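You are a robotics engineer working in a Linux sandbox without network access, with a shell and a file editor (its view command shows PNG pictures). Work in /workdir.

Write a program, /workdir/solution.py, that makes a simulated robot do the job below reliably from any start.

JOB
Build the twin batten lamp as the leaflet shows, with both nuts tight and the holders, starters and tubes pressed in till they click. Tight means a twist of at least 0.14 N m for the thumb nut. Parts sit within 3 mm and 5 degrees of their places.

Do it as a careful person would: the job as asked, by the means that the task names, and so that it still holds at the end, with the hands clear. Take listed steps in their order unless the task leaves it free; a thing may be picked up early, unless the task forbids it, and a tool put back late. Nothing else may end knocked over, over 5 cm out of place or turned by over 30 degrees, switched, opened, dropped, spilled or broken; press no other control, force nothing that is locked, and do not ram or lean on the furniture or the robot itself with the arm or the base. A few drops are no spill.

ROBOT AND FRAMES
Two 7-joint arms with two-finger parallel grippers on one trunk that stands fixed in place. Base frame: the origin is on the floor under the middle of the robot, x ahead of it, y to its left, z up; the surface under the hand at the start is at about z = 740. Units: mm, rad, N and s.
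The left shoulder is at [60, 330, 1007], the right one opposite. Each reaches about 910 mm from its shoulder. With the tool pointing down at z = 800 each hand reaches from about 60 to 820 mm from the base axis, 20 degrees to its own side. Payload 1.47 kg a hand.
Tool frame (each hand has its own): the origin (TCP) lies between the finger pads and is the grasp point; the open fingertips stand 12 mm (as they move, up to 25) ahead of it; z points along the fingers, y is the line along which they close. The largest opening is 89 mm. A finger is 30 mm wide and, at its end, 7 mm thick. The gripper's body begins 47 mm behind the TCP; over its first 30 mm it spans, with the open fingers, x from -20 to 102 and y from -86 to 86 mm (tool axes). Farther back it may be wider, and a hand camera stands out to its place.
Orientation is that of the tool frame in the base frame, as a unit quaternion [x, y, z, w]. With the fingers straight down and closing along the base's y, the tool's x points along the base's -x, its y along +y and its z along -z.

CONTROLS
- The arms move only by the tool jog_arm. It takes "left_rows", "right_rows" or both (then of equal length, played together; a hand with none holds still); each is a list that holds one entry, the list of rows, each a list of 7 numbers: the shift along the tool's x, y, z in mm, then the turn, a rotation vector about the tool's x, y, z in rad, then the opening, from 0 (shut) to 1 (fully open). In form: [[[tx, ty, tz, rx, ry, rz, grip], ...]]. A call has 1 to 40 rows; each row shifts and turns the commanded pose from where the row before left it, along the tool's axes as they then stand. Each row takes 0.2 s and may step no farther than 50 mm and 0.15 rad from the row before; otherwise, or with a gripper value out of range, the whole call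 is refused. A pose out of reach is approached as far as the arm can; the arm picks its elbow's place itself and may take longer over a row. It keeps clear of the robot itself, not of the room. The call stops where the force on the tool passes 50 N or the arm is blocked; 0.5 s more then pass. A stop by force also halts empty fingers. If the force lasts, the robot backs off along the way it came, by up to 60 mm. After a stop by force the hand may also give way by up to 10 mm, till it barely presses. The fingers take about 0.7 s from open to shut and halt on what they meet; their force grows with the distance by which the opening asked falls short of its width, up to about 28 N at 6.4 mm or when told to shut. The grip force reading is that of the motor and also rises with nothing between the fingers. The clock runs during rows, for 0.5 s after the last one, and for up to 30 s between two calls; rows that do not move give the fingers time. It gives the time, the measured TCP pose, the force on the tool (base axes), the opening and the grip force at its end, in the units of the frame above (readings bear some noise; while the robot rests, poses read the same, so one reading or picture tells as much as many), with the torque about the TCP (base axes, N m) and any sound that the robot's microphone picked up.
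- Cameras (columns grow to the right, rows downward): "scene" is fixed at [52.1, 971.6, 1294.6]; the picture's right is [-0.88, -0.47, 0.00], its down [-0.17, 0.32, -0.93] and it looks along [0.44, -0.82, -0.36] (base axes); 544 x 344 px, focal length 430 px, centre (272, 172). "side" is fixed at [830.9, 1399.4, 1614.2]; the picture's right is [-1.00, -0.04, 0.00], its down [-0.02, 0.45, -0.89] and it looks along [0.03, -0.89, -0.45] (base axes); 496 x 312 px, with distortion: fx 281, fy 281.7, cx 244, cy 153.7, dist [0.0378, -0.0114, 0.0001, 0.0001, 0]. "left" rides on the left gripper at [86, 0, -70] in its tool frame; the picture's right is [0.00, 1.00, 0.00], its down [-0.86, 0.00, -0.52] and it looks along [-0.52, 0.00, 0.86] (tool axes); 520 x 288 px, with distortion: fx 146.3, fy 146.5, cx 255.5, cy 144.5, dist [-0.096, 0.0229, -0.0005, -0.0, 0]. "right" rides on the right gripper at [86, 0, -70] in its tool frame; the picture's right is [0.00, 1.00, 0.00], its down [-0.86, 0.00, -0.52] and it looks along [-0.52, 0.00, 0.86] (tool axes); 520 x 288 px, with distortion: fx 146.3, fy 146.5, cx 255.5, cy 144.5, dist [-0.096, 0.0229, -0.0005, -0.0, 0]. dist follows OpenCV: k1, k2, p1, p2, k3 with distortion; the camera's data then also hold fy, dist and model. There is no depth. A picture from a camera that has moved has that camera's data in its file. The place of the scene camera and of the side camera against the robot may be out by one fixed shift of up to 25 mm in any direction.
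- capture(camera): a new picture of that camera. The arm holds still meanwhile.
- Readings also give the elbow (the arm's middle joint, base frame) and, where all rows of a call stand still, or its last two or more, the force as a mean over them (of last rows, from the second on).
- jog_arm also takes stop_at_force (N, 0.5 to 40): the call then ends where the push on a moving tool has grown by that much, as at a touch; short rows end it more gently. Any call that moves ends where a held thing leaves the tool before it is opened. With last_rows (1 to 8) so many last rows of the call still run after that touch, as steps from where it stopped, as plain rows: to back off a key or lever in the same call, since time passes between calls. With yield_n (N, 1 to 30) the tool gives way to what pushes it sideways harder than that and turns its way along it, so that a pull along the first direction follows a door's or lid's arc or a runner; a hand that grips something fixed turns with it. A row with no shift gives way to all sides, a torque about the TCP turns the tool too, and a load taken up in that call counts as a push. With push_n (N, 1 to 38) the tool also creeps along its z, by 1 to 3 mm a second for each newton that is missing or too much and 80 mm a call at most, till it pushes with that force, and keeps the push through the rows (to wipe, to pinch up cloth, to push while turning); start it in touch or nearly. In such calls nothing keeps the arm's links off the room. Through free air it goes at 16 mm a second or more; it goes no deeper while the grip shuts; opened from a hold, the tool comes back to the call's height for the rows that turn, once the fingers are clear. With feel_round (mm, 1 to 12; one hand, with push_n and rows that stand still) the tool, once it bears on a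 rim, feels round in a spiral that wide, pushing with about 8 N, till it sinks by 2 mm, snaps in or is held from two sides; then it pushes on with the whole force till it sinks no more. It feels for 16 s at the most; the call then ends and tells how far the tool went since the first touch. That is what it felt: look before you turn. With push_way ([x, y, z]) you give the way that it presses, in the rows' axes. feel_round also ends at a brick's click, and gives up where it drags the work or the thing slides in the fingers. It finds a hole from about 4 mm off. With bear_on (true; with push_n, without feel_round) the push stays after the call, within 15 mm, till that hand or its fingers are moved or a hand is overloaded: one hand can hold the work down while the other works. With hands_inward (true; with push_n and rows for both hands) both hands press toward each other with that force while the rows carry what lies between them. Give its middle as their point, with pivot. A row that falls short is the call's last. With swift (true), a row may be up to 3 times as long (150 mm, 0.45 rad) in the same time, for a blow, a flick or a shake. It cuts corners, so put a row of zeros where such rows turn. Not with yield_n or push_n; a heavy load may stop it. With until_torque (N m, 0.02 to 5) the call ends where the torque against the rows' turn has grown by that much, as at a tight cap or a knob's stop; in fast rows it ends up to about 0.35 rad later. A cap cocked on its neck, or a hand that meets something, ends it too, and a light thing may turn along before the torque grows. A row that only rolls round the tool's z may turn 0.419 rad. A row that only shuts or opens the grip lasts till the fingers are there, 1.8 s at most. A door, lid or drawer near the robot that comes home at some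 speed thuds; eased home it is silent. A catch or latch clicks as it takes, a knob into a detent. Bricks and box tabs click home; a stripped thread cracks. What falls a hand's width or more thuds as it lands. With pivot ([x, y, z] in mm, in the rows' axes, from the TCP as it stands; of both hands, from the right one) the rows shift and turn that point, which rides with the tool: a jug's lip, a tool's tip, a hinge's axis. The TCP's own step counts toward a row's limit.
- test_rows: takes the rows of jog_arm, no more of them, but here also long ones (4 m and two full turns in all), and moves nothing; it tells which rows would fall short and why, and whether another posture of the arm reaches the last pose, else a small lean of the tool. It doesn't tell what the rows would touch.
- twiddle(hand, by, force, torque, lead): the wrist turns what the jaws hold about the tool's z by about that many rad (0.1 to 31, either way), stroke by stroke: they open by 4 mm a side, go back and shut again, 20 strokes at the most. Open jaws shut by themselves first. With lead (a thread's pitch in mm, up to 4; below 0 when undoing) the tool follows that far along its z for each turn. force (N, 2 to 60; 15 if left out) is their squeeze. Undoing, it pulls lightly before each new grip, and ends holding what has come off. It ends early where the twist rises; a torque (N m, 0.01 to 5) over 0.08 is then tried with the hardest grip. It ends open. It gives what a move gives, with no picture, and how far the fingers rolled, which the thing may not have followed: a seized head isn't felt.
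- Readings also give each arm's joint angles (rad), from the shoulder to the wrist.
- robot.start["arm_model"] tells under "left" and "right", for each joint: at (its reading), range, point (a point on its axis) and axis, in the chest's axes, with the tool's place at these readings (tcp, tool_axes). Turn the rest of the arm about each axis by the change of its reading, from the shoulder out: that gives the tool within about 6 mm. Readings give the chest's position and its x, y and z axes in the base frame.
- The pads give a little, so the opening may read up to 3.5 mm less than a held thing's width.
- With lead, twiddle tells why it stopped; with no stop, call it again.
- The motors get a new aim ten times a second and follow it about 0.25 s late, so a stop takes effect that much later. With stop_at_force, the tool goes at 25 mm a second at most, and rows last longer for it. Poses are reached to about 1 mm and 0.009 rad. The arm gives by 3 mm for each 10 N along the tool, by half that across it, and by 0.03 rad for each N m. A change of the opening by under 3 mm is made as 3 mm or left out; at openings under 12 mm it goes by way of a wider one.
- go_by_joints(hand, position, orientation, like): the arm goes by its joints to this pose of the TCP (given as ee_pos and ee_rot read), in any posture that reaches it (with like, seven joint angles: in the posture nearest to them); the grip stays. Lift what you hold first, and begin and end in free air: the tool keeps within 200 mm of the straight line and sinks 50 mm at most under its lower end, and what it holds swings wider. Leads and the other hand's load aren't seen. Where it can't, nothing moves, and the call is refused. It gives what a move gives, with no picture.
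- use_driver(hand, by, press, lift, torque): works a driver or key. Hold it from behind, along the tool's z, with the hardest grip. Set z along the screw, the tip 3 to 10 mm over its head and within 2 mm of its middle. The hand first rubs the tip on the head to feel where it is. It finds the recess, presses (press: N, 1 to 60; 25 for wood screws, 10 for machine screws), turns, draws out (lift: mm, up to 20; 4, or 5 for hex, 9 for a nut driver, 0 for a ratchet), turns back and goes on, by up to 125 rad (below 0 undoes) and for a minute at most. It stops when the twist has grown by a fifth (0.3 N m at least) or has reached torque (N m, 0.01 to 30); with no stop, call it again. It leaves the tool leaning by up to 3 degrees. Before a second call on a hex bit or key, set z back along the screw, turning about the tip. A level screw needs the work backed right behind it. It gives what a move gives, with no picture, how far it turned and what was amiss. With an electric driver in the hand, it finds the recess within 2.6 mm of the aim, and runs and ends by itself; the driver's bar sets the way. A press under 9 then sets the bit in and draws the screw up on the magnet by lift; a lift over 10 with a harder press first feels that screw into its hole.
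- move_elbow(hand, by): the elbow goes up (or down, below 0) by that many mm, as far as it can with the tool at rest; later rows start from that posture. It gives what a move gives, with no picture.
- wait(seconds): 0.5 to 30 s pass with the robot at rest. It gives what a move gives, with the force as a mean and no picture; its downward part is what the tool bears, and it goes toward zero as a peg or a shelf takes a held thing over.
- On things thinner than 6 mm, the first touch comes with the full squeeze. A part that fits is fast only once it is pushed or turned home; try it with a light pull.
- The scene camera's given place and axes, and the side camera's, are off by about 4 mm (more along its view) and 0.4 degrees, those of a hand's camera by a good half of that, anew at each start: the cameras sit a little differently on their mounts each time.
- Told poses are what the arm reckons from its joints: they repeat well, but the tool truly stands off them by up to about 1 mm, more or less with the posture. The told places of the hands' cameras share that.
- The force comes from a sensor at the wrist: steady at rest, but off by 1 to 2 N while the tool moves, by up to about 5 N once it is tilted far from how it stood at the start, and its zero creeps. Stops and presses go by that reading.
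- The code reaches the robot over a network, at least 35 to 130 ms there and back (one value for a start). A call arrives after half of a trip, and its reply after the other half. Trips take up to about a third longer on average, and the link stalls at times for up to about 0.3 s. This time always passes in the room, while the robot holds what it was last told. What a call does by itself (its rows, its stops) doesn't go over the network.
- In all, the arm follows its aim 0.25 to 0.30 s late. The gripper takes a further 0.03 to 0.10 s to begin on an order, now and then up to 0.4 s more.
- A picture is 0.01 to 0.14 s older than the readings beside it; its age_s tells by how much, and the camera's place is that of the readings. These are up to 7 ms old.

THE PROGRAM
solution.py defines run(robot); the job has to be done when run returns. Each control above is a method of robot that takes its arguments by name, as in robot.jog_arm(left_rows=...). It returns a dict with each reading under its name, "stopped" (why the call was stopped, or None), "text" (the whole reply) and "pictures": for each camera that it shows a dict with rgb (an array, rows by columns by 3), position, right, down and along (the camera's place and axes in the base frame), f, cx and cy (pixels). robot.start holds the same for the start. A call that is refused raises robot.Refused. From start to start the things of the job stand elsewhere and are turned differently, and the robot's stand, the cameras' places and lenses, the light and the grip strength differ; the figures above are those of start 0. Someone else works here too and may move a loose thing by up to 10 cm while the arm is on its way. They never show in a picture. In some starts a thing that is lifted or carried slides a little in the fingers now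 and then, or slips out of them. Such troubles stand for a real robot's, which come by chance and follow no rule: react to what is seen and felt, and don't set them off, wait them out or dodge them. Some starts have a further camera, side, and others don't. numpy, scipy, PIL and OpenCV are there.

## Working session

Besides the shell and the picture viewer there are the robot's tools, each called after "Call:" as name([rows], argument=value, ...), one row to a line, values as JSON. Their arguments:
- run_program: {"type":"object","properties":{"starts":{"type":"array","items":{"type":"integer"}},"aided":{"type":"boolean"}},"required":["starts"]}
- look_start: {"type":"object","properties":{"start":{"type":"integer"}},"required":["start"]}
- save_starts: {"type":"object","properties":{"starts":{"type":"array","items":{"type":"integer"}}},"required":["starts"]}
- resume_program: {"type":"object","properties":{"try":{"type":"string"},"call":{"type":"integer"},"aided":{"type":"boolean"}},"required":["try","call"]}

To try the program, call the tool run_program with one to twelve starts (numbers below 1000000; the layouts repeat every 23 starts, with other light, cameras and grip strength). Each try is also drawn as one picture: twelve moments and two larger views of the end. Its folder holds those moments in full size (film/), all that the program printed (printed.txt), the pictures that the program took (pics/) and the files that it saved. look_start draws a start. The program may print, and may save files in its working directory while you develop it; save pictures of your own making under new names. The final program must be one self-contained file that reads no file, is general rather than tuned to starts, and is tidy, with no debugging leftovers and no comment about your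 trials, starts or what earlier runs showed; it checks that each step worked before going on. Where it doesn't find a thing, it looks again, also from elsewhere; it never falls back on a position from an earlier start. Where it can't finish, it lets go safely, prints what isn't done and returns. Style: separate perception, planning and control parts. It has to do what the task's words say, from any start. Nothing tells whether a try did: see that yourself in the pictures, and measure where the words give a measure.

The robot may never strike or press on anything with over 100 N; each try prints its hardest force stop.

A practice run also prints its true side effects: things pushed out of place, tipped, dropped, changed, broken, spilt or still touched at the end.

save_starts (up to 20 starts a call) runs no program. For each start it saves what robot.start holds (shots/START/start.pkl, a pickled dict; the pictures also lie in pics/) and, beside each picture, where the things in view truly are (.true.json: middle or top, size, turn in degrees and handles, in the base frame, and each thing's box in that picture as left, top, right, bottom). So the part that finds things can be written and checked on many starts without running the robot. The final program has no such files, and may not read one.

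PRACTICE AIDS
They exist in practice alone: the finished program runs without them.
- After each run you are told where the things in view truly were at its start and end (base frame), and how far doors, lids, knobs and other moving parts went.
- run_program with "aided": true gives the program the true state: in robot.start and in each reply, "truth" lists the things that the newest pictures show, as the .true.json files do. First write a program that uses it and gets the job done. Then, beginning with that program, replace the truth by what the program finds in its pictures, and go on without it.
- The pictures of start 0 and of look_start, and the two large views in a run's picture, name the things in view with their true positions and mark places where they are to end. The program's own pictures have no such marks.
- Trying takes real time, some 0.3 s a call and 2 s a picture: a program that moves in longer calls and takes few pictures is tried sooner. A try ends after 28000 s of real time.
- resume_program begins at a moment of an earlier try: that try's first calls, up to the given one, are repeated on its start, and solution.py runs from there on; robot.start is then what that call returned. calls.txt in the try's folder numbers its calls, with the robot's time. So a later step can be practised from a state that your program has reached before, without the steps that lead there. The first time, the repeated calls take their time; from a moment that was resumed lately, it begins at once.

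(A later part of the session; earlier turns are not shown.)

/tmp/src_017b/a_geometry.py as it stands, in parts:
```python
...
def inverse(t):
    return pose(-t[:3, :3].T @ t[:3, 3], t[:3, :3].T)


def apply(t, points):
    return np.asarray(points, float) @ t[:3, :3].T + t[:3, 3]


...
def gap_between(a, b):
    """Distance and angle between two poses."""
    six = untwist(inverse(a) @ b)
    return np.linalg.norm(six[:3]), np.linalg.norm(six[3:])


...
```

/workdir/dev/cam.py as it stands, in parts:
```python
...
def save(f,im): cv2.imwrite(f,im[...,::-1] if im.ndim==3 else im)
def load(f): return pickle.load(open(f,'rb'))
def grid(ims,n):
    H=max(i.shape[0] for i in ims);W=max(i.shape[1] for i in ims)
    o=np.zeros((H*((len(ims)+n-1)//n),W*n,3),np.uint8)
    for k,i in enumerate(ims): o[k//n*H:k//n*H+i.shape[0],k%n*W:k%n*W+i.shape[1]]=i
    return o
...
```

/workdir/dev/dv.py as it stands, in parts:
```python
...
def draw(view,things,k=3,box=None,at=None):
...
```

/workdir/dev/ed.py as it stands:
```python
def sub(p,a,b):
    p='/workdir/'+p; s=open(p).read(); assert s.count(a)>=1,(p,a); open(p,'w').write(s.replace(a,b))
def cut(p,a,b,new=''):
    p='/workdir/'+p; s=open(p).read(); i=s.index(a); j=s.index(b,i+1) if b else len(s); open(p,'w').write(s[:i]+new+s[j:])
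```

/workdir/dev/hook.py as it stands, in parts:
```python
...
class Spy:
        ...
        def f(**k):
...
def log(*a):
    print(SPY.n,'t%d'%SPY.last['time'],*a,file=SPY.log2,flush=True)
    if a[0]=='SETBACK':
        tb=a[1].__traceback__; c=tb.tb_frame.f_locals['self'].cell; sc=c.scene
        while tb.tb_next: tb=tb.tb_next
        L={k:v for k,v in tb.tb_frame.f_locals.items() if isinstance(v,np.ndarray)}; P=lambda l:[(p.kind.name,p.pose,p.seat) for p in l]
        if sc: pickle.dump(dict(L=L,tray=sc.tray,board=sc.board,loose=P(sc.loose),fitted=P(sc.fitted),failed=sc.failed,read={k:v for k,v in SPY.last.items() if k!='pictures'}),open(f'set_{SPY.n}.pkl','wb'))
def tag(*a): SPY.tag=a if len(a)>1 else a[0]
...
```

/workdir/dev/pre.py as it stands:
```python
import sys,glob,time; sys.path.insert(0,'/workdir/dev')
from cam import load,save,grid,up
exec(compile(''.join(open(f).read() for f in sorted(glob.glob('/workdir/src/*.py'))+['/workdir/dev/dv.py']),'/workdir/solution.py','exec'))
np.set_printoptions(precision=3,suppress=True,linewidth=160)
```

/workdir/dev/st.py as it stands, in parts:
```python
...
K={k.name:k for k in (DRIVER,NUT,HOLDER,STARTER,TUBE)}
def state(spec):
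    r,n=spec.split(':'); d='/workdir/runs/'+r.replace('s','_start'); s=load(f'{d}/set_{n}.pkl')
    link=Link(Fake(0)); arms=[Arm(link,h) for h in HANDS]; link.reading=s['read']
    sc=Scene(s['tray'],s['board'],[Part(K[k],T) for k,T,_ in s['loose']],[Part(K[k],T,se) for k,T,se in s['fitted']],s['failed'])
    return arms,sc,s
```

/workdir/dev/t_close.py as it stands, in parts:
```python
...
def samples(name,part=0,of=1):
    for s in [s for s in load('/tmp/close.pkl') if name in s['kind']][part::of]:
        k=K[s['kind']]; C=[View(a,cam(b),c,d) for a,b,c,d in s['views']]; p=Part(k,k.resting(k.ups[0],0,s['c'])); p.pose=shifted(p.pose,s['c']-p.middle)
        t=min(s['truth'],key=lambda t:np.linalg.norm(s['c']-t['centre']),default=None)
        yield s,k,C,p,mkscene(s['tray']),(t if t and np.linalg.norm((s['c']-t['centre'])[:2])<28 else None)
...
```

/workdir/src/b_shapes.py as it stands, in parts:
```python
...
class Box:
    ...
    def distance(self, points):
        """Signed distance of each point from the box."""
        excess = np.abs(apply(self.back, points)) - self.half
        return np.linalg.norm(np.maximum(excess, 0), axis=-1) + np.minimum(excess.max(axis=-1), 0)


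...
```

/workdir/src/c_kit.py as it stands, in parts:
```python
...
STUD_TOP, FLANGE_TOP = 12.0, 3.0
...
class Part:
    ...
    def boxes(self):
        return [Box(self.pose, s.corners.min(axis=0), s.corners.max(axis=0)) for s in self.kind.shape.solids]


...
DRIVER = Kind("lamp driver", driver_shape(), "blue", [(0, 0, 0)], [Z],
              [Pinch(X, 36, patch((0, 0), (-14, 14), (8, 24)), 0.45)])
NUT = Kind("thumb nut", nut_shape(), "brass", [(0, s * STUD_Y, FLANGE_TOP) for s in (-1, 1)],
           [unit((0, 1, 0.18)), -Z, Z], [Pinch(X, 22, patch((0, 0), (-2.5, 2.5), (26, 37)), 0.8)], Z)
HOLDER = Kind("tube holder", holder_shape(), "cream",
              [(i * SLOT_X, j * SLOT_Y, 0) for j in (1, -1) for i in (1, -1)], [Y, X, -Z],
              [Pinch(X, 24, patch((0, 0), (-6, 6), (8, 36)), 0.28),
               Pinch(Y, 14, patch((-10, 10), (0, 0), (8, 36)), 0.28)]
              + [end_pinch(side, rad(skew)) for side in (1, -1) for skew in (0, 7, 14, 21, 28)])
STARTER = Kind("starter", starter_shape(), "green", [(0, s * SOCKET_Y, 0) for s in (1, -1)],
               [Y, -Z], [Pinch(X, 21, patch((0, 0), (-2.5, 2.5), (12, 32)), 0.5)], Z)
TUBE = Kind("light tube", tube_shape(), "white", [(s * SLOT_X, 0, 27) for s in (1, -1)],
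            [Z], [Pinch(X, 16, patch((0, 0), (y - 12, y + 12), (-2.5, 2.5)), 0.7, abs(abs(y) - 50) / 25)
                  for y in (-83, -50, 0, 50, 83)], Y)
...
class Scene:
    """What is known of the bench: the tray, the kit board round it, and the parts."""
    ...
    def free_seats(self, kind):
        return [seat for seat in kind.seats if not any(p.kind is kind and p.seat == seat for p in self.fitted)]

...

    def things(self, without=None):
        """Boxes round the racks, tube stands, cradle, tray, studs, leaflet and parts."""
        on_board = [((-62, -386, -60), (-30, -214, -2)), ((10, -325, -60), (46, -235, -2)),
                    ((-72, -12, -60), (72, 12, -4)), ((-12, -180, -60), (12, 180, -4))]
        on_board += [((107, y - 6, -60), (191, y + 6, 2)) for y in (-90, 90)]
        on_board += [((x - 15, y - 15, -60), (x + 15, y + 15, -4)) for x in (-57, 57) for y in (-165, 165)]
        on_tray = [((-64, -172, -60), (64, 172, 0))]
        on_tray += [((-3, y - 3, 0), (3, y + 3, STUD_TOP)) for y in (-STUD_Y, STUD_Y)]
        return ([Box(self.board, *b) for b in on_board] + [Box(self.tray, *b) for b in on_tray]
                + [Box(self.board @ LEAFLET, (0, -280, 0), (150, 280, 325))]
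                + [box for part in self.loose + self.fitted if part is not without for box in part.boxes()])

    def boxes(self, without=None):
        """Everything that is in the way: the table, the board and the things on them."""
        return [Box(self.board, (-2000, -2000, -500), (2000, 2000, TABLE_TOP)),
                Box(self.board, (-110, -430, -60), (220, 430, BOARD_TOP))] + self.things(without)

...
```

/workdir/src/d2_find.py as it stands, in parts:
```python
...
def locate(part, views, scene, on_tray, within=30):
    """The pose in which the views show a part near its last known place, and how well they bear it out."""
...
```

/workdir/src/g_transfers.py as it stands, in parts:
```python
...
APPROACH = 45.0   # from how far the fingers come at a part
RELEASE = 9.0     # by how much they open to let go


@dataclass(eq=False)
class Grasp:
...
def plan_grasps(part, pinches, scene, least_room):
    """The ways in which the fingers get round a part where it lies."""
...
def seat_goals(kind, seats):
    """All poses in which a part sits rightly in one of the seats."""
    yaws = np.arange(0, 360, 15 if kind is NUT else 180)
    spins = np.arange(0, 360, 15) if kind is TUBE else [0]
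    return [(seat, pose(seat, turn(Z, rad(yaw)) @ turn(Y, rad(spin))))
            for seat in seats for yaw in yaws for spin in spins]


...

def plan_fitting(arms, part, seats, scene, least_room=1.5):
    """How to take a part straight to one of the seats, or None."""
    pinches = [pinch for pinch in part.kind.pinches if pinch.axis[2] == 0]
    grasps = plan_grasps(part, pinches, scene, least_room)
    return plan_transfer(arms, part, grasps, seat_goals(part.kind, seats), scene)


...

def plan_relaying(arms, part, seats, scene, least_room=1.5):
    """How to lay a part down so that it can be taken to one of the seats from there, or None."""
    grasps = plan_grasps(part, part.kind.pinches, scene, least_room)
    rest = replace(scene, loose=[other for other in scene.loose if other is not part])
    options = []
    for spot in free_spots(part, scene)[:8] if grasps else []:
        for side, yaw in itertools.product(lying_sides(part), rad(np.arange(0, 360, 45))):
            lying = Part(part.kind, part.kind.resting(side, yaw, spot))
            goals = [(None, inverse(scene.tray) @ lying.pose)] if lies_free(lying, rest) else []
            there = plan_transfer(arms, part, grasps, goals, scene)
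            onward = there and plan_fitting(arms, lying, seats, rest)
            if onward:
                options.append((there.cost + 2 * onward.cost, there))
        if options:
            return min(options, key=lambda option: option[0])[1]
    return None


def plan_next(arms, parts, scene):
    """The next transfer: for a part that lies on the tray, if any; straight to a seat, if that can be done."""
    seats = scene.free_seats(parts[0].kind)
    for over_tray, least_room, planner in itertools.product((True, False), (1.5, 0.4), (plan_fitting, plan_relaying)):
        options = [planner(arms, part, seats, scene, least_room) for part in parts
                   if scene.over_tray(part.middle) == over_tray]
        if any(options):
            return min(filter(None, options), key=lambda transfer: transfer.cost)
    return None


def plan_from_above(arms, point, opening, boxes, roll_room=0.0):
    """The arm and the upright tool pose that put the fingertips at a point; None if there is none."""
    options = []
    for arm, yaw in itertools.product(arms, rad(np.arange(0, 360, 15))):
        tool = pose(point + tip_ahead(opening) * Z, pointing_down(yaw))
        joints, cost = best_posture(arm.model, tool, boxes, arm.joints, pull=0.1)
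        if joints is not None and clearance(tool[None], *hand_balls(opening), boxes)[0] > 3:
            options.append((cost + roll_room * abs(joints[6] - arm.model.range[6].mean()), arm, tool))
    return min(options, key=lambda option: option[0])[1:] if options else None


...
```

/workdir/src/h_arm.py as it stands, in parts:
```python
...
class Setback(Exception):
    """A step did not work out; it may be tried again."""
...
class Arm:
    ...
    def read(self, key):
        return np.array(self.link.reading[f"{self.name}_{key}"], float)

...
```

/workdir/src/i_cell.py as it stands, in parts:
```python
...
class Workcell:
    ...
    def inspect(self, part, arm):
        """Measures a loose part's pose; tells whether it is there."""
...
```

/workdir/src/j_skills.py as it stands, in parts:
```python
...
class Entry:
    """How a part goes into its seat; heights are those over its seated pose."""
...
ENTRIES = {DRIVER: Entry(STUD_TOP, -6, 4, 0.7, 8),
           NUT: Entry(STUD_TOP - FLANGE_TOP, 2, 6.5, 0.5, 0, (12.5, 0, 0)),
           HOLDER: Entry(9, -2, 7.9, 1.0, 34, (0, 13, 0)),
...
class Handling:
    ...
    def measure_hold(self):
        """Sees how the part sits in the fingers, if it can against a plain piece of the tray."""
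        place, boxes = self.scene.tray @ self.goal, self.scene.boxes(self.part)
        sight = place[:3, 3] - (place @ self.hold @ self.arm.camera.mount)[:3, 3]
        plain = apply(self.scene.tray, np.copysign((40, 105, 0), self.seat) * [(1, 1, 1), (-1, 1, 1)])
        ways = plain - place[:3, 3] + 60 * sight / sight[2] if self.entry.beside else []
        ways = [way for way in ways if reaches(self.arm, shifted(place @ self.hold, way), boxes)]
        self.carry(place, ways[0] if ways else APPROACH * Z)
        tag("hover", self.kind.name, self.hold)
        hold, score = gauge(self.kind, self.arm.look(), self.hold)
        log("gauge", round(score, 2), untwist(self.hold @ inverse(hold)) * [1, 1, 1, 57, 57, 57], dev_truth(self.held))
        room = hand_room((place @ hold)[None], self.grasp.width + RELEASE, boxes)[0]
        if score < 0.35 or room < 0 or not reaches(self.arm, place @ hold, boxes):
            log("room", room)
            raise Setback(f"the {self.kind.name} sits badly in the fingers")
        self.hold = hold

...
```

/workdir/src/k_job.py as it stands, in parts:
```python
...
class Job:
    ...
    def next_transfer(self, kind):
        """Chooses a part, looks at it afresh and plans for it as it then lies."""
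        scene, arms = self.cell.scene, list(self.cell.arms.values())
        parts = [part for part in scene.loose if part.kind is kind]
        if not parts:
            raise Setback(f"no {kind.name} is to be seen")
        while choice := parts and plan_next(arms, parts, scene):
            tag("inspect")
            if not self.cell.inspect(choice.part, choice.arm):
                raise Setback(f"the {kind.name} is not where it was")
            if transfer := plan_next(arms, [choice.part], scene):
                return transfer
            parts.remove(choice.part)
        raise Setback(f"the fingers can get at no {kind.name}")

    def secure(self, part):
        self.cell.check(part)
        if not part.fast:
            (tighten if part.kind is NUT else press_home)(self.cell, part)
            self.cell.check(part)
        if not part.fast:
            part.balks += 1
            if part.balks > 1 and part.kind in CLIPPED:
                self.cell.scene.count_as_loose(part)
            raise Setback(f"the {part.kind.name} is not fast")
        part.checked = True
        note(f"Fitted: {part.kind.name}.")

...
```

```bash
cd /workdir; cat dev/ed.py; echo ----; cat dev/t_close.py; echo ----; cat dev/cl.sh; echo ----; cat dev/st.py; echo ----; cat dev/lint.py; ls -la /tmp/close.pkl
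```

```text
def sub(p,a,b):
    p='/workdir/'+p; s=open(p).read(); assert s.count(a)>=1,(p,a); open(p,'w').write(s.replace(a,b))
def cut(p,a,b,new=''):
    p='/workdir/'+p; s=open(p).read(); i=s.index(a); j=s.index(b,i+1) if b else len(s); open(p,'w').write(s[:i]+new+s[j:])
----
exec(open('/workdir/dev/pre.py').read()); K={k.name:k for k in STEPS}
def cam(d): c=Camera.__new__(Camera); c.__dict__.update(d); return c
def samples(name,part=0,of=1):
    for s in [s for s in load('/tmp/close.pkl') if name in s['kind']][part::of]:
        k=K[s['kind']]; C=[View(a,cam(b),c,d) for a,b,c,d in s['views']]; p=Part(k,k.resting(k.ups[0],0,s['c'])); p.pose=shifted(p.pose,s['c']-p.middle)
        t=min(s['truth'],key=lambda t:np.linalg.norm(s['c']-t['centre']),default=None)
        yield s,k,C,p,mkscene(s['tray']),(t if t and np.linalg.norm((s['c']-t['centre'])[:2])<28 else None)
if __name__=='__main__' and len(sys.argv)>3:
  for s,k,C,p,sc,t in samples(sys.argv[1],int(sys.argv[2]),int(sys.argv[3])):
    T,score=locate(p,C,sc,s['on'])
    if T is None: print(s['id'],'real' if t else 'false',s['score'],0,0,0,0,0,flush=True); continue
    tint=colour_share(k.colour,C,apply(T,k.shape.core),sc.covers(None,s['on']),s['on']); e=apply(T,k.middle)-t['centre'] if t else np.zeros(3)
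    print(s['id'],'real' if t else 'false',s['score'],'%.2f %.2f %.1f %.1f'%(score,tint,np.linalg.norm(e[:2]),e[2]),round(np.degrees(np.arccos(T[2,2]))-t['tilt']) if t else 0,flush=True)
----
cat /tmp/o1 /tmp/o2 | awk '$2=="real"{n++; a+=$3; b+=$4; e+=$6; z+=($7>0?$7:-$7)} END{print n,"old",a/n,"new",b/n,"xy",e/n,"z",z/n}'
cat /tmp/o1 /tmp/o2 | awk -v T=${1:-0.7} -v C=${2:-0.7} '($2=="real" && ($4<T || $5<C || $6>2.2 || $7>2.5 || $7<-2.5 || $8>5 || $8<-5)) || ($2=="false" && $4>0.3) || NF!=8' | sort | head -50
----
exec(open('/workdir/dev/pre.py').read()); exec(open('/workdir/dev/fake.py').read())
K={k.name:k for k in (DRIVER,NUT,HOLDER,STARTER,TUBE)}
def state(spec):
    r,n=spec.split(':'); d='/workdir/runs/'+r.replace('s','_start'); s=load(f'{d}/set_{n}.pkl')
    link=Link(Fake(0)); arms=[Arm(link,h) for h in HANDS]; link.reading=s['read']
    sc=Scene(s['tray'],s['board'],[Part(K[k],T) for k,T,_ in s['loose']],[Part(K[k],T,se) for k,T,se in s['fitted']],s['failed'])
    return arms,sc,s
----
import sys,builtins,ast,dis,types
p=sys.argv[1] if len(sys.argv)>1 else '/workdir/solution.py'
s=open(p).read(); top=compile(s,p,'exec')
G={i.argval for i in dis.get_instructions(top) if i.opname in('STORE_NAME','STORE_GLOBAL')}|{'SPY'}; used=set()
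def walk(c):
    I=list(dis.get_instructions(c)); own={i.argval for i in I if i.opname=='STORE_NAME'}
    for i in I:
        if i.opname in('LOAD_GLOBAL','LOAD_NAME'):
            used.add(i.argval)
            if i.argval not in G|own and not hasattr(builtins,i.argval) and not i.argval.startswith('__'): print('UNDEFINED',c.co_qualname,i.argval)
    for k in c.co_consts:
        if isinstance(k,types.CodeType): walk(k)
walk(top); tree=ast.parse(s)
for f in ast.walk(tree):
    if isinstance(f,ast.FunctionDef):
        N=[n for n in ast.walk(f) if isinstance(n,ast.Name)]
        u=({n.id for n in N if isinstance(n.ctx,ast.Store)}|{a.arg for a in f.args.args})-{n.id for n in N if isinstance(n.ctx,ast.Load)}-{'_','self','s'}
        if u: print('unused local',f.name,u)
attrs={n.attr for n in ast.walk(tree) if isinstance(n,ast.Attribute) and isinstance(n.ctx,ast.Load)}
print('unused',sorted(G-used-{'run','SPY'}),[f.name for c in ast.walk(tree) if isinstance(c,ast.ClassDef) for f in c.body if isinstance(f,ast.FunctionDef) and f.name not in attrs and not f.name.startswith('__')])
-rw-r--r-- 1 agent agent 775667017 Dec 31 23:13 /tmp/close.pkl
```

```bash
cd /workdir; cat dev/t_drop.py; echo ----; cat dev/sm.py; echo ---; cat dev/drop.py; echo ---; cat dev/e_inject.py
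```

```text
exec(open('/workdir/dev/pre.py').read()); K={k.name:k for k in STEPS}; ims=[]
for d in sorted(glob.glob('/workdir/runs/017_*')):
    V=None
    for f in sorted(glob.glob(d+'/drop_*.pkl')):
        s=load(f); t=s['truth']; k=K[t['name']]; n=int(f.split('_')[-1][:-4])
        if not any(a in k.name for a in sys.argv[1].split(',')): continue
        if V is None: V,tray=dataset(d)
        c=np.array(t['centre']); order=(TUBE,DRIVER,NUT,STARTER,HOLDER)
        sc=Scene(s['tray'],s['board'],[Part(K[a],T) for a,T,_ in s['loose'] if order.index(K[a])<order.index(k)],[Part(K[a],T,se) for a,T,se in s['fitted']])
        S=[v for v in V if v.tag=='survey' and v.n<n and v.eye[2,3]>1015][-6:]; C=[v for v in V if v.tag[0]=='dropped' and n-5<v.n<=n]
        on=bool(sc.over_tray(c)); t0=time.time(); P=spot_parts(k,S,sc,on); r=next((i for i,p in enumerate(P) if np.linalg.norm((p.middle-c)[:2])<25),None)
        p=P[r] if r is not None else Part(k,k.resting(k.ups[0],0,c-8*Z)); T,score=locate(p,C,sc,on)
        print(d[-2:],n,k.name[-5:],apply(inverse(sc.tray),c).round(),'rank',r,'/',len(P),'%.2f'%score,T is not None and ((apply(T,k.middle)-c).round(1),round(np.degrees(np.arccos(T[2,2]))),t['tilt']),'%.0fs'%(time.time()-t0))
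        if T is not None: ims.append(draw(C[0],[(k.shape,T,on)],k=2,box=200))
if ims: save('/tmp/a.png',grid(ims,4))
----
import sys,glob,re
num=lambda s:[float(x) for x in re.findall(r'-?\d+\.?\d*',s)]
flt=sys.argv[2].split(',') if len(sys.argv)>2 else None
for d in sorted(glob.glob('/workdir/runs/'+sys.argv[1]+'_*')):
    out=[]; cur=''
    for l in open(d+'/log.txt'):
        w=l.split()
        if len(w)<3 or not w[0].isdigit(): out.append(l.rstrip()); continue
        k=w[2]; r=l.split(None,3)[3].strip() if len(w)>3 else ''; v=num(r)
        if k=='==':
            out.append(cur); m=re.match(r'(.*) (left|right) (None|\(.*?\)) (\d+) (\d+)',r); cur='%s %s %s %s'%(w[0],m[1].split()[-1][:4],m[2][0],'relay' if m[3]=='None' else '')
        elif k=='pre': cur+=' p%.2f'%v[0]
        elif k=='gauge': cur+=' g%.2f(%.1f,%.0f,%.0f)'%(v[0],(v[1]**2+v[2]**2)**.5,(v[4]**2+v[5]**2)**.5,v[6]); nt=0
        elif k=='touch':
            nt+=1
            if abs(v[0])+abs(v[1])>6: cur+=' ref%.1f'%v[5]
            elif nt<8: cur+=' (%.1f %.1f|%.1f)'%tuple(v[3:6])
            else: cur+=' %.1f'%v[5]
        elif k=='coax': cur+='>(%.1f %.1f|%.1f)'%tuple(v[:3])
        elif k=='pressed': cur+=(' H' if 'home' in r else ' P')+('+' if 'True' in r else '-')+'%.1f'%v[2]
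        elif k=='force': cur+=' F%.0f/%.0f'%tuple(v[:2])
        elif k=='twiddle': cur+=' tw%.1f'%v[0]
        elif k=='check': cur+=' c%.2f'%v[0]
        elif k=='laid': cur+=' laid%.1f'%v[0]
        elif k=='tray':
            if v[0]<.85: cur+=' tray%.2f'%v[0]
        elif 'seen with' in l: pass
        else: cur+=' !%s:%s %s'%(w[0],k[:5],r[-48:])
    out.append(cur); print('#',d.split('/')[-1])
    for o in out:
        if o and (not flt or any(f in o for f in flt)): print(o)
---

# ---- practice harness: lets parts go in mid-carry ----
STARTS={(468, 252, 995): 0, (362, 149, 1090): 1, (442, 139, 1021): 2, (476, 242, 1002): 3, (374, 117, 1074): 4, (423, 188, 1036): 5, (401, 233, 1084): 6, (350, 606, 1046): 7, (418, 199, 1081): 8, (434, 159, 1003): 9, (377, 106, 1089): 10, (482, 93, 1043): 11, (445, 127, 1052): 12, (437, 152, 1016): 13, (431, 170, 1031): 14, (406, 221, 1083): 15, (358, 158, 1098): 16, (396, 240, 1080): 17, (366, 138, 1085): 18, (436, 155, 1030): 19, (368, 133, 1090): 20, (409, 216, 1081): 21, (424, 187, 1014): 22}
def start_no(robot): return STARTS[min(STARTS,key=lambda p:np.linalg.norm(np.subtract(p,robot.start['left_ee_pos'])))]
DROP=dict(p=0.0,now=None,last=None); RNG=np.random.default_rng()
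real_carry,real_swing=Handling.carry,Arm.swing
def carry(self,place,by):
    DROP['now']=(self,shifted(place@self.hold,by)) if RNG.random()<(DROP['p'](self) if callable(DROP['p']) else DROP['p']) else None
    try: real_carry(self,place,by)
    finally: DROP['now']=None
def swing(self,target,joints,*a):
    if DROP['now'] and np.allclose(DROP['now'][1],target):
        h=DROP['now'][0]; DROP['now']=None; q=self.joints+min(RNG.uniform(.45,1.1),1)*(joints-self.joints)
        real_swing(self,self.model.forward(q),q); DROP['last']=h.held
        self.set_opening(self.opening+14); self.set_opening(0); log('DROP',h.kind.name,apply(inverse(h.scene.tray),h.held.middle).round())
        raise Setback('dropped')
    real_swing(self,target,joints,*a)
Handling.carry,Arm.swing=carry,swing
---

def _chance(h):
    k=h.kind.name; n=DONE.get(k,0)
    if n or not h.seat or RNG.random()>{'lamp driver':.5,'thumb nut':.3,'tube holder':.2,'starter':.3,'light tube':.5}[k]: return 0.0
    DONE[k]=1; return 1.0
DONE={}; DROP['p']=_chance
```

```bash
cd /workdir; cat dev/pre.py | head -30; export OMP_NUM_THREADS=1; for k in holder; do (timeout 560 python3 dev/t_close.py $k 0 4 > /tmp/o1 2>&1 &  timeout 560 python3 dev/t_close.py $k 1 4 > /tmp/o2 2>&1; wait); echo $k; sh dev/cl.sh 0.6 0.55; done
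```

```text
import sys,glob,time; sys.path.insert(0,'/workdir/dev')
from cam import load,save,grid,up
exec(compile(''.join(open(f).read() for f in sorted(glob.glob('/workdir/src/*.py'))+['/workdir/dev/dv.py']),'/workdir/solution.py','exec'))
np.set_printoptions(precision=3,suppress=True,linewidth=160)
holder
96 old 0.8275 new 0.892813 xy 0.723958 z 0.675
017s16:225 false 0.18 0.62 1.00 0.0 0.0 0
017s16:307 false 0.44 0.53 0.97 0.0 0.0 0
017s16:311 false 0.14 0.75 1.00 0.0 0.0 0
017s16:327 false 0.82 0.75 1.00 0.0 0.0 0
017s16:424 false 0.0 0.70 1.00 0.0 0.0 0
017s16:530 false 0.0 0.66 1.00 0.0 0.0 0
017s16:628 false 0.0 0.69 1.00 0.0 0.0 0
017s18:307 false 0.0 0.71 1.00 0.0 0.0 0
017s18:311 false 0.0 0.76 1.00 0.0 0.0 0
017s7:92 false 0.0 0.56 1.00 0.0 0.0 0
017s7:99 false 0.0 0.75 1.00 0.0 0.0 0
018s25:656 real 0.81 0.85 1.00 0.3 5.3 -17
018s27:456 false 0.0 0.46 1.00 0.0 0.0 0
018s27:460 false 0.0 0.64 1.00 0.0 0.0 0
018s27:480 false 0.0 0.75 1.00 0.0 0.0 0
018s27:503 real 0.0 0 0 0 0 0
```

```bash
cd /workdir; cat dev/mk_close.py; cat dev/dv.py | head -60
```

```text
exec(open('/workdir/dev/pre.py').read()); import re
out=[]
for d in sorted(sum((glob.glob('/workdir/runs/%s_*'%r) for r in sys.argv[1:]),[])):
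    V,tray=dataset(d); seen=set()
    for l in open(d+'/log.txt'):
        m=re.match(r'(\d+) t\d+ (.*) near \[(.*)\] seen with score (\S+)',l)
        if not m: continue
        n=int(m[1]); c=np.array(m[3].split(),float); C=[v for v in V if n-3<v.n<=n]
        if len(C)<2: continue
        key=(m[2],*np.round(c/8),*np.round(C[0].tool[:3,3]/20))
        if key in seen: continue
        seen.add(key); tr=[t for v in C for t in v.truth or [] if t['name']==m[2]]
        out.append(dict(id=d.split('/')[-1].replace('_start','s')+':%d'%n,kind=m[2],c=c,score=float(m[4]),tray=tray[C[0].h],truth=tr,on='True' in l,views=[(np.uint8(v.rgb),v.camera.__dict__,v.tool,v.opening) for v in C]))
pickle.dump(out,open('/tmp/close.pkl','wb')); print(len(out))
import pickle
def tp(r,h): return pose(r[h+'_ee_pos'],Rotation.from_quat(r[h+'_ee_rot']).as_matrix())
def mkview(p,cams): h=p['hand']; return View(p['rgb'],cams[h],tp(p['read'],h),p['read'][h+'_opening'])
def cams0():
    s=pickle.load(open('/workdir/shots/0/start.pkl','rb')); c={h:Camera(s['pictures'][h],tp(s,h)) for h in HANDS}
    import os
    if os.path.exists('/workdir/dev/cams0.pkl'):
        for h,d in pickle.load(open('/workdir/dev/cams0.pkl','rb')).items(): c[h].__dict__.update(d)
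    return c
def lying(c,head,mid,el=0):
    z=turn(Z,rad(head))@turn(Y,-rad(el))@X; return pose(np.array(c)-z*mid,axes_from(z,Z))
def draw(view,things,k=3,box=None,at=None):
    im=cv2.resize(view.rgb.astype(np.uint8),None,fx=k,fy=k,interpolation=cv2.INTER_CUBIC); c=None
    for shape,T,*l in things:
        P,_,_=shape.outline(apply(inverse(T),view.eye[:3,3]),None if l and l[0] else T[2,:3]); P=apply(T,P); uv=view.pixels(P)
        if c is None and len(uv): c=(uv.min(0)+uv.max(0))/2
        for u,v in uv[view.shows(P)]: cv2.circle(im,(int(round((u+.5)*k-.5)),int(round((v+.5)*k-.5))),1 if k>3 else 0,(255,0,0),-1)
    if at is not None: c=np.array(at)
    if box:
        c=(np.clip(c,0,[519,287])*k).astype(int); im=cv2.copyMakeBorder(im,box,box,box,box,0)[c[1]:c[1]+2*box,c[0]:c[0]+2*box]
    return im
def dataset(d):
    import glob
    cams={}; tray={}
    for h in HANDS:
        c,T=load(f'{d}/cal_{h}.pkl'); cams[h]=Camera.__new__(Camera); cams[h].__dict__.update(c); tray[h]=T
    out=[]
    for f in sorted(glob.glob(d+'/cap_*.pkl')):
        p=load(f); v=mkview(p,cams); v.tag=p['tag']; v.truth=p['truth']; v.h=p['hand']; v.n=int(f.split('_')[-1][:-4]); out.append(v)
    for h in HANDS:
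        c=[v for v in out if v.tag=='cal' and v.h==h]; top=apply(tray[h],patch((-50,50),(-140,140),(0,0))[::7])
        if c: w=np.median(np.vstack([sample(v.rgb,v.pixels(top)[None])[0,v.shows(top)] for v in c]),axis=0); cams[h].white=w/w.mean()
    return out,tray
def mkscene(T): return Scene(T,T,[],[])
def log(*a): pass
def tag(*a): pass
```

```bash
cd /workdir; cat > dev/t_false.py <<'E'
exec(open('/workdir/dev/t_close.py').read().split("if __name__")[0])
ORDER=(TUBE,DRIVER,NUT,STARTER,HOLDER)
def real_scene(s,k):
    r,n=s['id'].split(':'); n=int(n); F=sorted(glob.glob('/workdir/runs/'+r.replace('s','_start')+'/set_*.pkl')+glob.glob('/workdir/runs/'+r.replace('s','_start')+'/drop_*.pkl'),key=lambda f:abs(int(f.split('_')[-1][:-4])-n-10))
    if not F: return None
    d=load(F[0])
    return Scene(d['tray'],d['board'],[Part(K[a],T) for a,T,_ in d['loose'] if ORDER.index(K[a])<ORDER.index(k)],[Part(K[a],T,se) for a,T,se in d['fitted']])
if __name__=='__main__':
  ims=[]
  for s,k,C,p,sc,t in samples(sys.argv[1]):
    if t or (len(sys.argv)>2 and s['id'] not in sys.argv[2].split(',')): continue
    sc=real_scene(s,k) or sc
    T,score=locate(p,C,sc,s['on'])
    print(s['id'],s['on'],s['score'],round(score,2),apply(inverse(sc.tray),s['c']).round(),T is not None and (apply(T,k.middle).round(),round(np.degrees(np.arccos(T[2,2])))),sorted({(*np.round(x['centre']).astype(int).tolist(),) for x in s['truth'] if np.linalg.norm(x['centre']-s['c'])<70}),flush=True)
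    if score>0.4: ims.append(draw(C[0],[(k.shape,T,s['on'])],k=4,box=140))
  if ims: save('/tmp/a.png',grid(ims,5))
E
export OMP_NUM_THREADS=1; timeout 570 python3 dev/t_false.py holder 2>&1 | cut -c1-200 | head -50
```

```text
017s16:225 False 0.18 0.62 [-57. 180.  -4.] (array([600., 302., 755.]), 180) []
017s16:307 False 0.44 0.52 [-57. 183.  -5.] (array([603., 298., 760.]), 156) []
017s16:311 False 0.14 0.0 [177. 120.  -7.] False []
017s16:318 False 0.0 0.0 [ 123. -117.   -7.] False []
017s16:322 False 0.0 0.0 [-381. -243.  -21.] False []
017s16:327 False 0.82 0.0 [123. 126.  -7.] False []
017s16:410 False 0.0 0.0 [177. 117.  -7.] False []
017s16:424 False 0.0 0.0 [174.  48.  -7.] False []
017s16:430 False 0.0 0.0 [-240. -399.  -21.] False []
017s16:526 False 0.65 0.0 [123. 117.  -7.] False []
017s16:530 False 0.0 0.0 [120.  93.  -7.] False []
017s16:628 False 0.0 0.0 [ 99. 114.  -7.] False []
017s16:632 False 0.0 0.0 [ 93. -96.  -7.] False []
017s16:638 False 0.14 0.19 [-387.   15.  -21.] (array([242., 136., 742.]), 70) []
017s18:301 False 0.0 0.0 [ 123. -117.   -7.] False []
017s18:307 False 0.0 0.0 [123.  30.  -7.] False []
017s18:311 False 0.0 0.0 [123. 123.  -7.] False []
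017s18:317 False 0.0 0.0 [-147. -330.  -21.] False []
017s7:86 False 0.0 0.0 [-236.  426.  -21.] False []
017s7:92 False 0.0 0.0 [ 123. -117.   -7.] False []
017s7:99 False 0.0 0.0 [178. 117.  -7.] False []
017s7:103 False 0.0 0.0 [177. -42.  -7.] False []
018s25:378 False 0.0 0.0 [   0. -174.   15.] False []
018s25:386 False 0.0 0.0 [  51. -174.   15.] False []
018s27:456 False 0.0 0.0 [129. -21.  -2.] False []
018s27:460 False 0.0 0.0 [129.  27.  -2.] False []
018s27:467 False 0.0 0.0 [129.  51.  -2.] False []
018s27:471 False 0.0 0.0 [-242.  499.   -5.] False []
018s27:475 False 0.0 0.0 [-243.  202.   -5.] False []
018s27:480 False 0.0 0.0 [129. 114.  -2.] False []
018s27:484 False 0.0 0.0 [-230.  475.   -5.] False []
018s27:498 False 0.0 0.0 [-190.    1.  -21.] False []
018s27:508 False 0.0 0.0 [   3. -174.   15.] False [(549, -194, 783)]
018s31:719 False 0.0 0.58 [   4. -174.   15.] (array([552., -96., 761.]), 90) [(543, -101, 761)]
018s44:359 False 0.0 0.0 [   0. -174.   15.] False []
```

View /tmp/a.png

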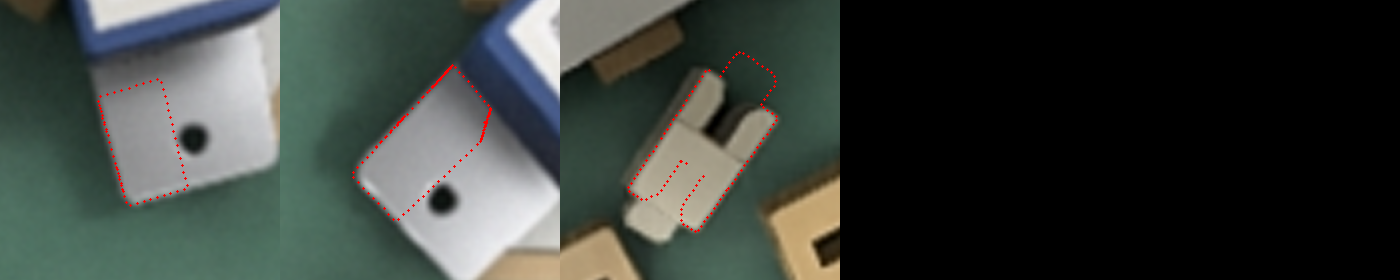

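```bash
cd /workdir; grep -h "tube holder near" runs/01[678]_*/log.txt | awk '{for(i=1;i<=NF;i++) if($i=="score") print $(i+1)}' | sort -n | awk '{b=int($1*20)/20; c[b]++} END{for(k in c) print k,c[k]}' | sort -n
```

```text
0 53
0.1 2
0.15 2
0.35 1
0.4 3
0.45 2
0.5 3
0.55 6
0.65 4
0.7 6
0.75 11
0.8 25
0.85 91
0.9 176
0.95 48
```

```bash
cd /workdir; export OMP_NUM_THREADS=1; for k in starter light; do (timeout 270 python3 dev/t_close.py $k 0 3 > /tmp/o1 2>&1 &  timeout 270 python3 dev/t_close.py $k 1 3 > /tmp/o2 2>&1; wait); echo $k; sh dev/cl.sh 0.6 0.55 | head -20; done
```

```text
starter
87 old 0.634138 new 0.641379 xy 0.785057 z 0.643678
017s16:147 real 0.58 0.58 0.97 0.5 -0.3 0
017s19:555 real 0.51 0.52 0.97 1.2 0.0 0
017s7:368 real 0.45 0.48 0.99 2.4 2.7 0
017s7:456 real 0.52 0.53 1.00 0.7 2.4 0
017s7:516 real 0.58 0.58 0.99 1.2 1.7 0
017s7:61 real 0.52 0.54 0.99 2.5 0.6 0
017s7:65 real 0.45 0.45 0.99 0.6 1.1 0
018s27:170 real 0.57 0.57 0.95 0.9 0.7 0
018s27:67 real 0.59 0.59 0.94 0.2 -0.1 0
018s27:71 real 0.55 0.55 0.95 0.2 -0.2 0
018s29:60 real 0.51 0.51 0.98 0.6 1.1 0
018s29:604 real 0.54 0.54 1.00 0.2 1.1 0
018s29:645 real 0.57 0.57 0.99 0.9 1.1 0
018s35:66 real 0.5 0.50 0.97 1.3 1.6 0
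018s44:134 real 0.58 0.58 0.97 1.6 0.9 0
018s44:60 real 0.48 0.48 0.99 2.3 0.6 0
018s44:659 real 0.55 0.55 0.99 1.0 1.1 0
light
62 old 0.733387 new 0.777097 xy 1.12097 z 1.20161
017s13:189 real 0.0 0.77 1.00 1.2 -2.3 14
017s13:193 real 0.71 0.76 1.00 0.9 -7.1 -65
017s13:39 real 0.85 0.83 1.00 0.6 -1.8 30
017s13:43 real 0.81 0.81 1.00 0.5 -1.8 10
017s15:43 real 0.86 0.86 1.00 1.1 -1.6 7
017s16:43 real 0.82 0.82 1.00 0.5 -2.4 8
017s16:577 real 0.85 0.85 1.00 0.6 -1.3 -62
017s17:38 real 0.87 0.87 1.00 0.9 -1.0 7
017s18:41 real 0.88 0.88 1.00 1.9 -1.8 13
017s18:45 real 0.87 0.87 1.00 1.7 -1.7 8
017s19:193 real 0.78 0.78 1.00 1.2 -0.2 6
017s19:44 real 0.65 0.78 1.00 0.1 -0.8 9
017s20:545 real 0.84 0.85 1.00 0.4 -2.8 19
017s20:582 real 0.0 0 0 0 0 0
017s20:613 real 0.86 0.87 1.00 0.5 -2.6 22
017s20:661 real 0.0 0 0 0 0 0
017s21:39 real 0.84 0.85 1.00 1.1 -2.0 15
017s21:43 real 0.85 0.83 1.00 2.2 -1.2 7
017s21:600 real 0.0 0 0 0 0 0
```

```bash
cd /workdir; python3 - <<'E'
import glob,re,collections,numpy as np
G=collections.defaultdict(list); H=[]
for f in sorted(glob.glob('runs/01[4-8]_*/log.txt')):
    kind=None; last=None
    for l in open(f):
        m=re.search(r'== (.*) (left|right)',l)
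        if m: kind=m[1]
        m=re.search(r'gauge (\S+)',l)
        if m: G[kind].append((float(m[1]),f[5:16],l.split()[0]))
        if 'pressed' in l and 'home' not in l and kind=='thumb nut': H.append(float(l.replace(']',' ').split()[-1]))
for k,v in G.items():
    v.sort(); print(k,len(v),[x for x in v[:6]],np.percentile([x[0] for x in v],[10,50,90]))
print(sorted(H))
E
```

```text
lamp driver 33 [(0.71, '018_start25', '194'), (0.73, '017_start19', '95'), (0.75, '017_start20', '95'), (0.75, '018_start29', '266'), (0.76, '016_start6/', '93'), (0.76, '017_start7/', '115')] [0.752 0.8   0.874]
thumb nut 70 [(0.46, '016_start12', '184'), (0.46, '018_start31', '220'), (0.47, '016_start12', '128'), (0.56, '016_start4/', '185'), (0.6, '014_start4/', '383'), (0.6, '016_start8/', '166')] [0.664 0.845 0.93 ]
tube holder 116 [(0.54, '016_start3/', '324'), (0.6, '016_start3/', '446'), (0.63, '017_start21', '215'), (0.64, '014_start7/', '243'), (0.64, '016_start2/', '307'), (0.64, '016_start9/', '217')] [0.67  0.765 0.835]
starter 61 [(0.49, '017_start7/', '605'), (0.6, '016_start10', '413'), (0.63, '017_start22', '461'), (0.64, '014_start4/', '859'), (0.67, '016_start5/', '491'), (0.68, '014_start7/', '485')] [0.68 0.8  0.86]
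light tube 33 [(0.51, '016_start10', '524'), (0.56, '014_start0/', '686'), (0.56, '016_start3/', '696'), (0.57, '016_start5/', '584'), (0.57, '016_start9/', '499'), (0.59, '014_start7/', '703')] [0.57  0.67  0.786]
[2.79, 4.12, 4.16, 4.24, 4.28, 4.35, 4.36, 4.41, 4.42, 4.49, 4.5, 4.5, 4.5, 4.5, 4.5, 4.51, 4.51, 4.51, 4.54, 4.56, 4.56, 4.58, 4.59, 4.6, 4.6, 4.62, 4.63, 4.63, 4.65, 4.68, 4.68, 4.68, 4.69, 4.69, 4.7, 4.7, 4.7, 4.7, 4.7, 4.7, 4.7, 4.71, 4.71, 4.72, 4.72, 4.74, 4.75, 4.75, 4.77, 4.77, 4.8, 4.8, 4.8, 4.8, 4.82, 4.83, 4.92, 5.0, 5.06, 6.29, 6.44]
```

```bash
cd /workdir; python3 dev/sm.py 018 nut | cut -c1-330 | head -60
```

```text
# 018_start23
# 018_start25
213 nut l  p0.77 !224:DROP thumb nut [ 37. 122.  75.] !226:SETBA dropped !242:follo 0.86 [-0.6  -0.35 -0.07]
286 nut l  p0.76 g0.93(0.8,1,-0) ref0.6 (-0.3 -0.1|4.8) F1/0 P-4.8 c0.74 tw18.7 tw18.9 tw0.1 c0.76
331 nut l  p0.74 g0.82(2.0,5,-1) !341:room -3.0567239322092874 laid-0.1 !349:SETBA the thumb nut sits badly in the fingers !365:follo 0.86 [-0.74  0.33 -0.22]
391 nut l  p0.73 g0.75(1.5,5,-1) !400:room -4.919091819957455 laid0.1 !407:SETBA the thumb nut sits badly in the fingers !424:follo 0.86 [-1.07  0.25 -0.23]
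438 nut l relay p0.74 laid1.0
455 nut r  p0.69 g0.83(0.2,1,-0) ref0.6 (0.3 0.8|8.1) F10/4>(0.1 0.3|4.7) F4/1 P-4.7 c0.78 tw18.7 tw18.9 tw0.3 c0.86
# 018_start27
220 nut l  p0.84 g0.82(0.4,1,-0) ref0.3 (0.4 0.6|4.7) F1/1 P-4.7 c0.82 tw18.9 tw18.9 tw0.3 c0.79
264 nut l  p0.72 g0.92(0.8,1,-0) ref1.2 (-0.1 -0.4|4.7) F0/1 P-4.7 c0.80 tw19.0 tw18.2 tw0.0 c0.84
# 018_start29
285 nut l  p0.61 g0.80(0.3,0,0) ref0.6 (-0.0 0.6|4.6) F0/0 P-4.6 c0.73 tw18.9 tw18.9 tw0.2 c0.79
328 nut l  p0.67 !338:DROP thumb nut [  28. -125.   79.] !340:SETBA dropped !357:follo 0.83 [-0.67  1.03 -0.4 ]
389 nut r  p0.78 g0.90(2.4,0,-0) ref0.1 (-0.3 1.1|7.9) F11/5>(-0.1 0.6|4.8) F4/1 P-4.9 c0.84 tw18.9 tw18.9 tw0.0 c0.87
# 018_start31
114 nut l  p0.76 g0.87(0.4,1,0) ref0.7 (-0.3 0.6|4.5) F1/1 P-4.5 c0.80 tw18.9 tw18.9 tw0.8 tw0.0 c0.80
158 nut l  p0.77 !168:DROP thumb nut [ 55. -16.  60.] !170:SETBA dropped !187:follo 0.71 [-0.41  0.32  0.59]
210 nut l  p0.48 g0.46(8.0,12,0) ref-2.8 (-1.2 -3.0|-0.3) (0.6 2.8|2.8) F1/0 P-2.8 c0.22 c0.15 !246:SETBA the thumb nut is not in its seat !260:follo 0.74 [ 0.1  -0.1   0.31] !297:SETBA no thumb nut is to be seen !313:follo 0.75 [0.04 0.3  0.34] !349:SETBA no thumb nut is to be seen !365:follo 0.71 [ 0.15 -0.22  0.07] !394:SETBA
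# 018_start33
211 nut l  p0.84 g0.88(0.5,1,-0) ref1.0 (0.5 0.6|4.7) F1/0 P-4.7 c0.83 tw18.9 tw18.9 tw0.3 c0.81
254 nut l  p0.81 !264:DROP thumb nut [76. 41. 78.] !266:SETBA dropped !283:follo 0.87 [0.09 0.67 0.03]
296 nut r  p0.74 !309:CRASH [0] if ways else APPROACH * Z) !309:END real 901
# 018_start34
217 nut l  p0.77 !226:SETBA tool; the commanded pose is now the measured one !242:follo 0.89 [ 0.1  -0.14  0.02]
260 nut l  p0.78 !269:DROP thumb nut [ 45. 213.  33.] !271:SETBA dropped !288:follo 0.74 [0.47 0.25 0.03]
302 nut l  p0.80 g0.76(0.0,1,-0) ref0.4 (-0.2 0.6|4.8) F0/1 P-4.8 c0.76 tw18.9 tw18.7 tw0.3 c0.78
345 nut l  p0.77 g0.82(0.5,1,0) ref1.4 (-0.7 -0.3|4.5) F1/0 P-4.5 c0.82 tw18.7 tw18.9 tw0.3 c0.85
# 018_start35
130 nut l  p0.69 g0.87(0.2,1,0) ref1.0 (-0.2 1.0|4.5) F1/1 P-4.5 c0.81 tw18.7 tw18.9 tw0.3 c0.82
174 nut l  p0.82 g0.94(1.6,0,0) ref4.1 (0.6 0.0|4.6) F1/0 P-4.6 c0.78 tw18.7 tw18.9 tw0.2 c0.83
# 018_start37
200 nut l  p0.79 g0.82(0.6,1,-0) ref0.7 (0.5 0.2|4.7) F1/1 P-4.7 c0.83 tw18.9 tw18.9 tw0.4 c0.80
244 nut l  p0.81 g0.93(0.3,1,-0) ref1.2 (-0.2 -0.6|4.7) F1/0 P-4.7 c0.77 tw18.9 tw18.9 tw0.3 c0.84
# 018_start39
141 nut l  p0.79 !150:DROP thumb nut [ 16. 232.  28.] !152:SETBA dropped !170:follo 0.88 [0.35 0.58 0.08]
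188 nut l  p0.82 g0.91(0.1,1,-0) ref0.6 (-0.7 0.5|4.3) F1/1 P-4.2 c0.79 tw18.7 tw18.9 tw0.4 c0.78
231 nut l  p0.74 g0.87(0.8,1,-0) ref0.2 (-0.2 -0.2|4.8) F1/1 P-4.8 c0.68 tw18.7 tw18.9 tw0.4 c0.88
# 018_start41
113 nut l  p0.76 g0.80(0.6,1,0) ref0.3 (-0.1 1.0|4.5) F1/0 P-4.5 c0.80 tw18.9 tw18.9 tw0.2 c0.85
156 nut l relay p0.71 laid-0.2
174 nut r  p0.66 g0.89(0.5,1,0) ref0.4 (-0.3 -0.2|4.7) F0/1 P-4.7 c0.82 tw18.9 tw18.2 tw0.2 c0.86
# 018_start44
```

```bash
cd /workdir; cp -r src /tmp/src_bak_0101; python3 - <<'E'
exec(open('/workdir/dev/ed.py').read())
cut('src/g_transfers.py','def plan_next','def plan_from_above','''def plan_clearing(arms, part, scene):
    """How to lay aside a loose neighbour that keeps the fingers from a part, or None."""
    for other in scene.loose:
        near = other is not part and min(box.distance(part.middle) for box in other.boxes()) < 60
        if near and plan_grasps(part, part.kind.pinches, scene.without(other), SCANT_ROOM):
            for least_room in (AMPLE_ROOM, SCANT_ROOM):
                if transfer := plan_relaying(arms, other, scene, least_room):
                    return transfer
    return None


def plan_next(arms, parts, scene):
    """The next transfer: for a part that lies on the tray, if any; straight to a seat, if that can be done."""
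    for over_tray, least_room in itertools.product((True, False), (AMPLE_ROOM, SCANT_ROOM)):
        group = [part for part in parts if scene.over_tray(part.middle) == over_tray]
        for planner in (plan_fitting, plan_relaying):
            options = [planner(arms, part, scene, least_room) for part in group]
            if any(options):
                return min(filter(None, options), key=lambda transfer: transfer.cost)
    return next(filter(None, (plan_clearing(arms, part, scene) for part in parts)), None)


''')
sub('src/g_transfers.py','''RELEASE = 9.0     # by how much they open to let go
''','''RELEASE = 9.0     # by how much they open to let go
AMPLE_ROOM = 1.5  # the gap that they keep from other things
SCANT_ROOM = 0.4  # and the gap that has to do where a part lies in a tight spot
''')
sub('src/g_transfers.py','''def plan_fitting(arms, part, seats, scene, least_room=1.5):
    """How to take a part straight to one of the seats, or None."""''','''def plan_fitting(arms, part, scene, least_room):
    """How to take a part straight to a free seat, or None."""''')
sub('src/g_transfers.py','seat_goals(part.kind, seats), scene)','seat_goals(part.kind, scene.free_seats(part.kind)), scene)')
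sub('src/g_transfers.py','''def plan_relaying(arms, part, seats, scene, least_room=1.5):
    """How to lay a part down so that it can be taken to one of the seats from there, or None."""''','''def plan_relaying(arms, part, scene, least_room):
    """How to lay a part down so that it can be taken to a free seat from there, or None."""''')
sub('src/g_transfers.py','''    rest = replace(scene, loose=[other for other in scene.loose if other is not part])
    options = []
''','''    rest, options = scene.without(part), []
''')
sub('src/g_transfers.py','plan_fitting(arms, lying, seats, rest)','plan_fitting(arms, lying, rest, AMPLE_ROOM)')
sub('src/c_kit.py','''    def things(self, without=None):''','''    def without(self, part):
        return replace(self, loose=[other for other in self.loose if other is not part])

    def things(self, without=None):''')
cut('src/k_job.py','        while choice := parts','    def secure','''        while choice := parts and plan_next(arms, parts, scene):
            tag("inspect")
            if not self.cell.inspect(choice.part, choice.arm):
                raise Setback(f"the {choice.part.kind.name} is not where it was")
            wanted = [choice.part] if choice.part in parts else parts
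            transfer = plan_next(arms, wanted, scene)
            if transfer and transfer.part is choice.part:
                return transfer
            parts = [part for part in parts if part not in wanted]
        raise Setback(f"the fingers can get at no {kind.name}")

''')
sub('src/j_skills.py','Entry(STUD_TOP - FLANGE_TOP, 2, 6.5','Entry(STUD_TOP - FLANGE_TOP, 3.3, 6.5')
sub('src/j_skills.py','''        if score < 0.35 or room < 0 or''','''        slide = gap_between(inverse(self.hold), inverse(hold))[0]
        if score < np.interp(slide, (2, 8), (0.35, 0.5)) or room < 0 or''')
E
cat > dev/t_clear.py <<'E'
exec(open('/workdir/dev/st.py').read())
arms,sc,s=state(sys.argv[1]); k=K[sys.argv[2]]
for p in sc.loose: print(p.kind.name,apply(inverse(sc.tray),p.middle).round())
print([p.kind.name for p in sc.fitted])
t0=time.time(); t=plan_next(arms,[p for p in sc.loose if p.kind is k],sc); print(time.time()-t0)
if t: print(t.arm.name,t.part.kind.name,apply(inverse(sc.tray),t.part.middle).round(),t.seat,t.goal,t.cost)
E
OMP_NUM_THREADS=1 python3 dev/t_clear.py 018s41:673 starter; grep -n "plan_fitting\|plan_relaying" dev/t_*.py | cut -c1-150
```

```text
light tube [123.  -1.   2.]
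light tube [175.   0.   2.]
starter [99. 63. -4.]
['lamp driver', 'thumb nut', 'thumb nut', 'tube holder', 'tube holder', 'tube holder', 'tube holder', 'starter']
13.195441007614136
right light tube [123.  -1.   2.] None [[  -0.705    0.707    0.06  -250.   ]
 [  -0.704   -0.707    0.06     0.   ]
 [   0.085   -0.       0.996  -20.029]
 [   0.       0.       0.       1.   ]] 2.132726168669131
dev/t_plan.py:14:            t=next(filter(None,(f(arms,p,seats,sc,r) for r in (1.5,.4) for f in (plan_fitting,plan_relaying) for p in P)),None)
```

```bash
cd /workdir; cat > dev/final.sh <<'E'
cd /workdir; cat src/*.py | grep -vE '^\s*(log|tag|dev_cal)\(|^\s*worst = ' > ${1:-solution.py}
E
sh dev/final.sh /tmp/final.py; python3 dev/lint.py /tmp/final.py; awk 'length>116{print FILENAME":"FNR": "length}' src/*.py; python3 -m pycodestyle --max-line-length=120 /tmp/final.py 2>&1 | head; python3 -m pyflakes /tmp/final.py 2>&1 | head -3; wc /tmp/final.py; grep -n "log(\|tag(\|dev_\|worst" /tmp/final.py; python3 --version
```

```text
unused [] []
src/d1_vision.py:102: 119
src/d2_find.py:76: 119
src/g_transfers.py:42: 134
src/h_arm.py:71: 120
src/h_arm.py:121: 140
src/h_arm.py:162: 120
src/j_skills.py:42: 129
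src/j_skills.py:138: 119
src/j_skills.py:196: 117
src/k_job.py:45: 120
python3.13: No module named pycodestyle
python3.13: No module named pyflakes
 1951 11847 93969 /tmp/final.py
543:        r, g, b = np.log(self.rgb / self.camera.white + 4).transpose(2, 0, 1)
Python 3.13.15
```

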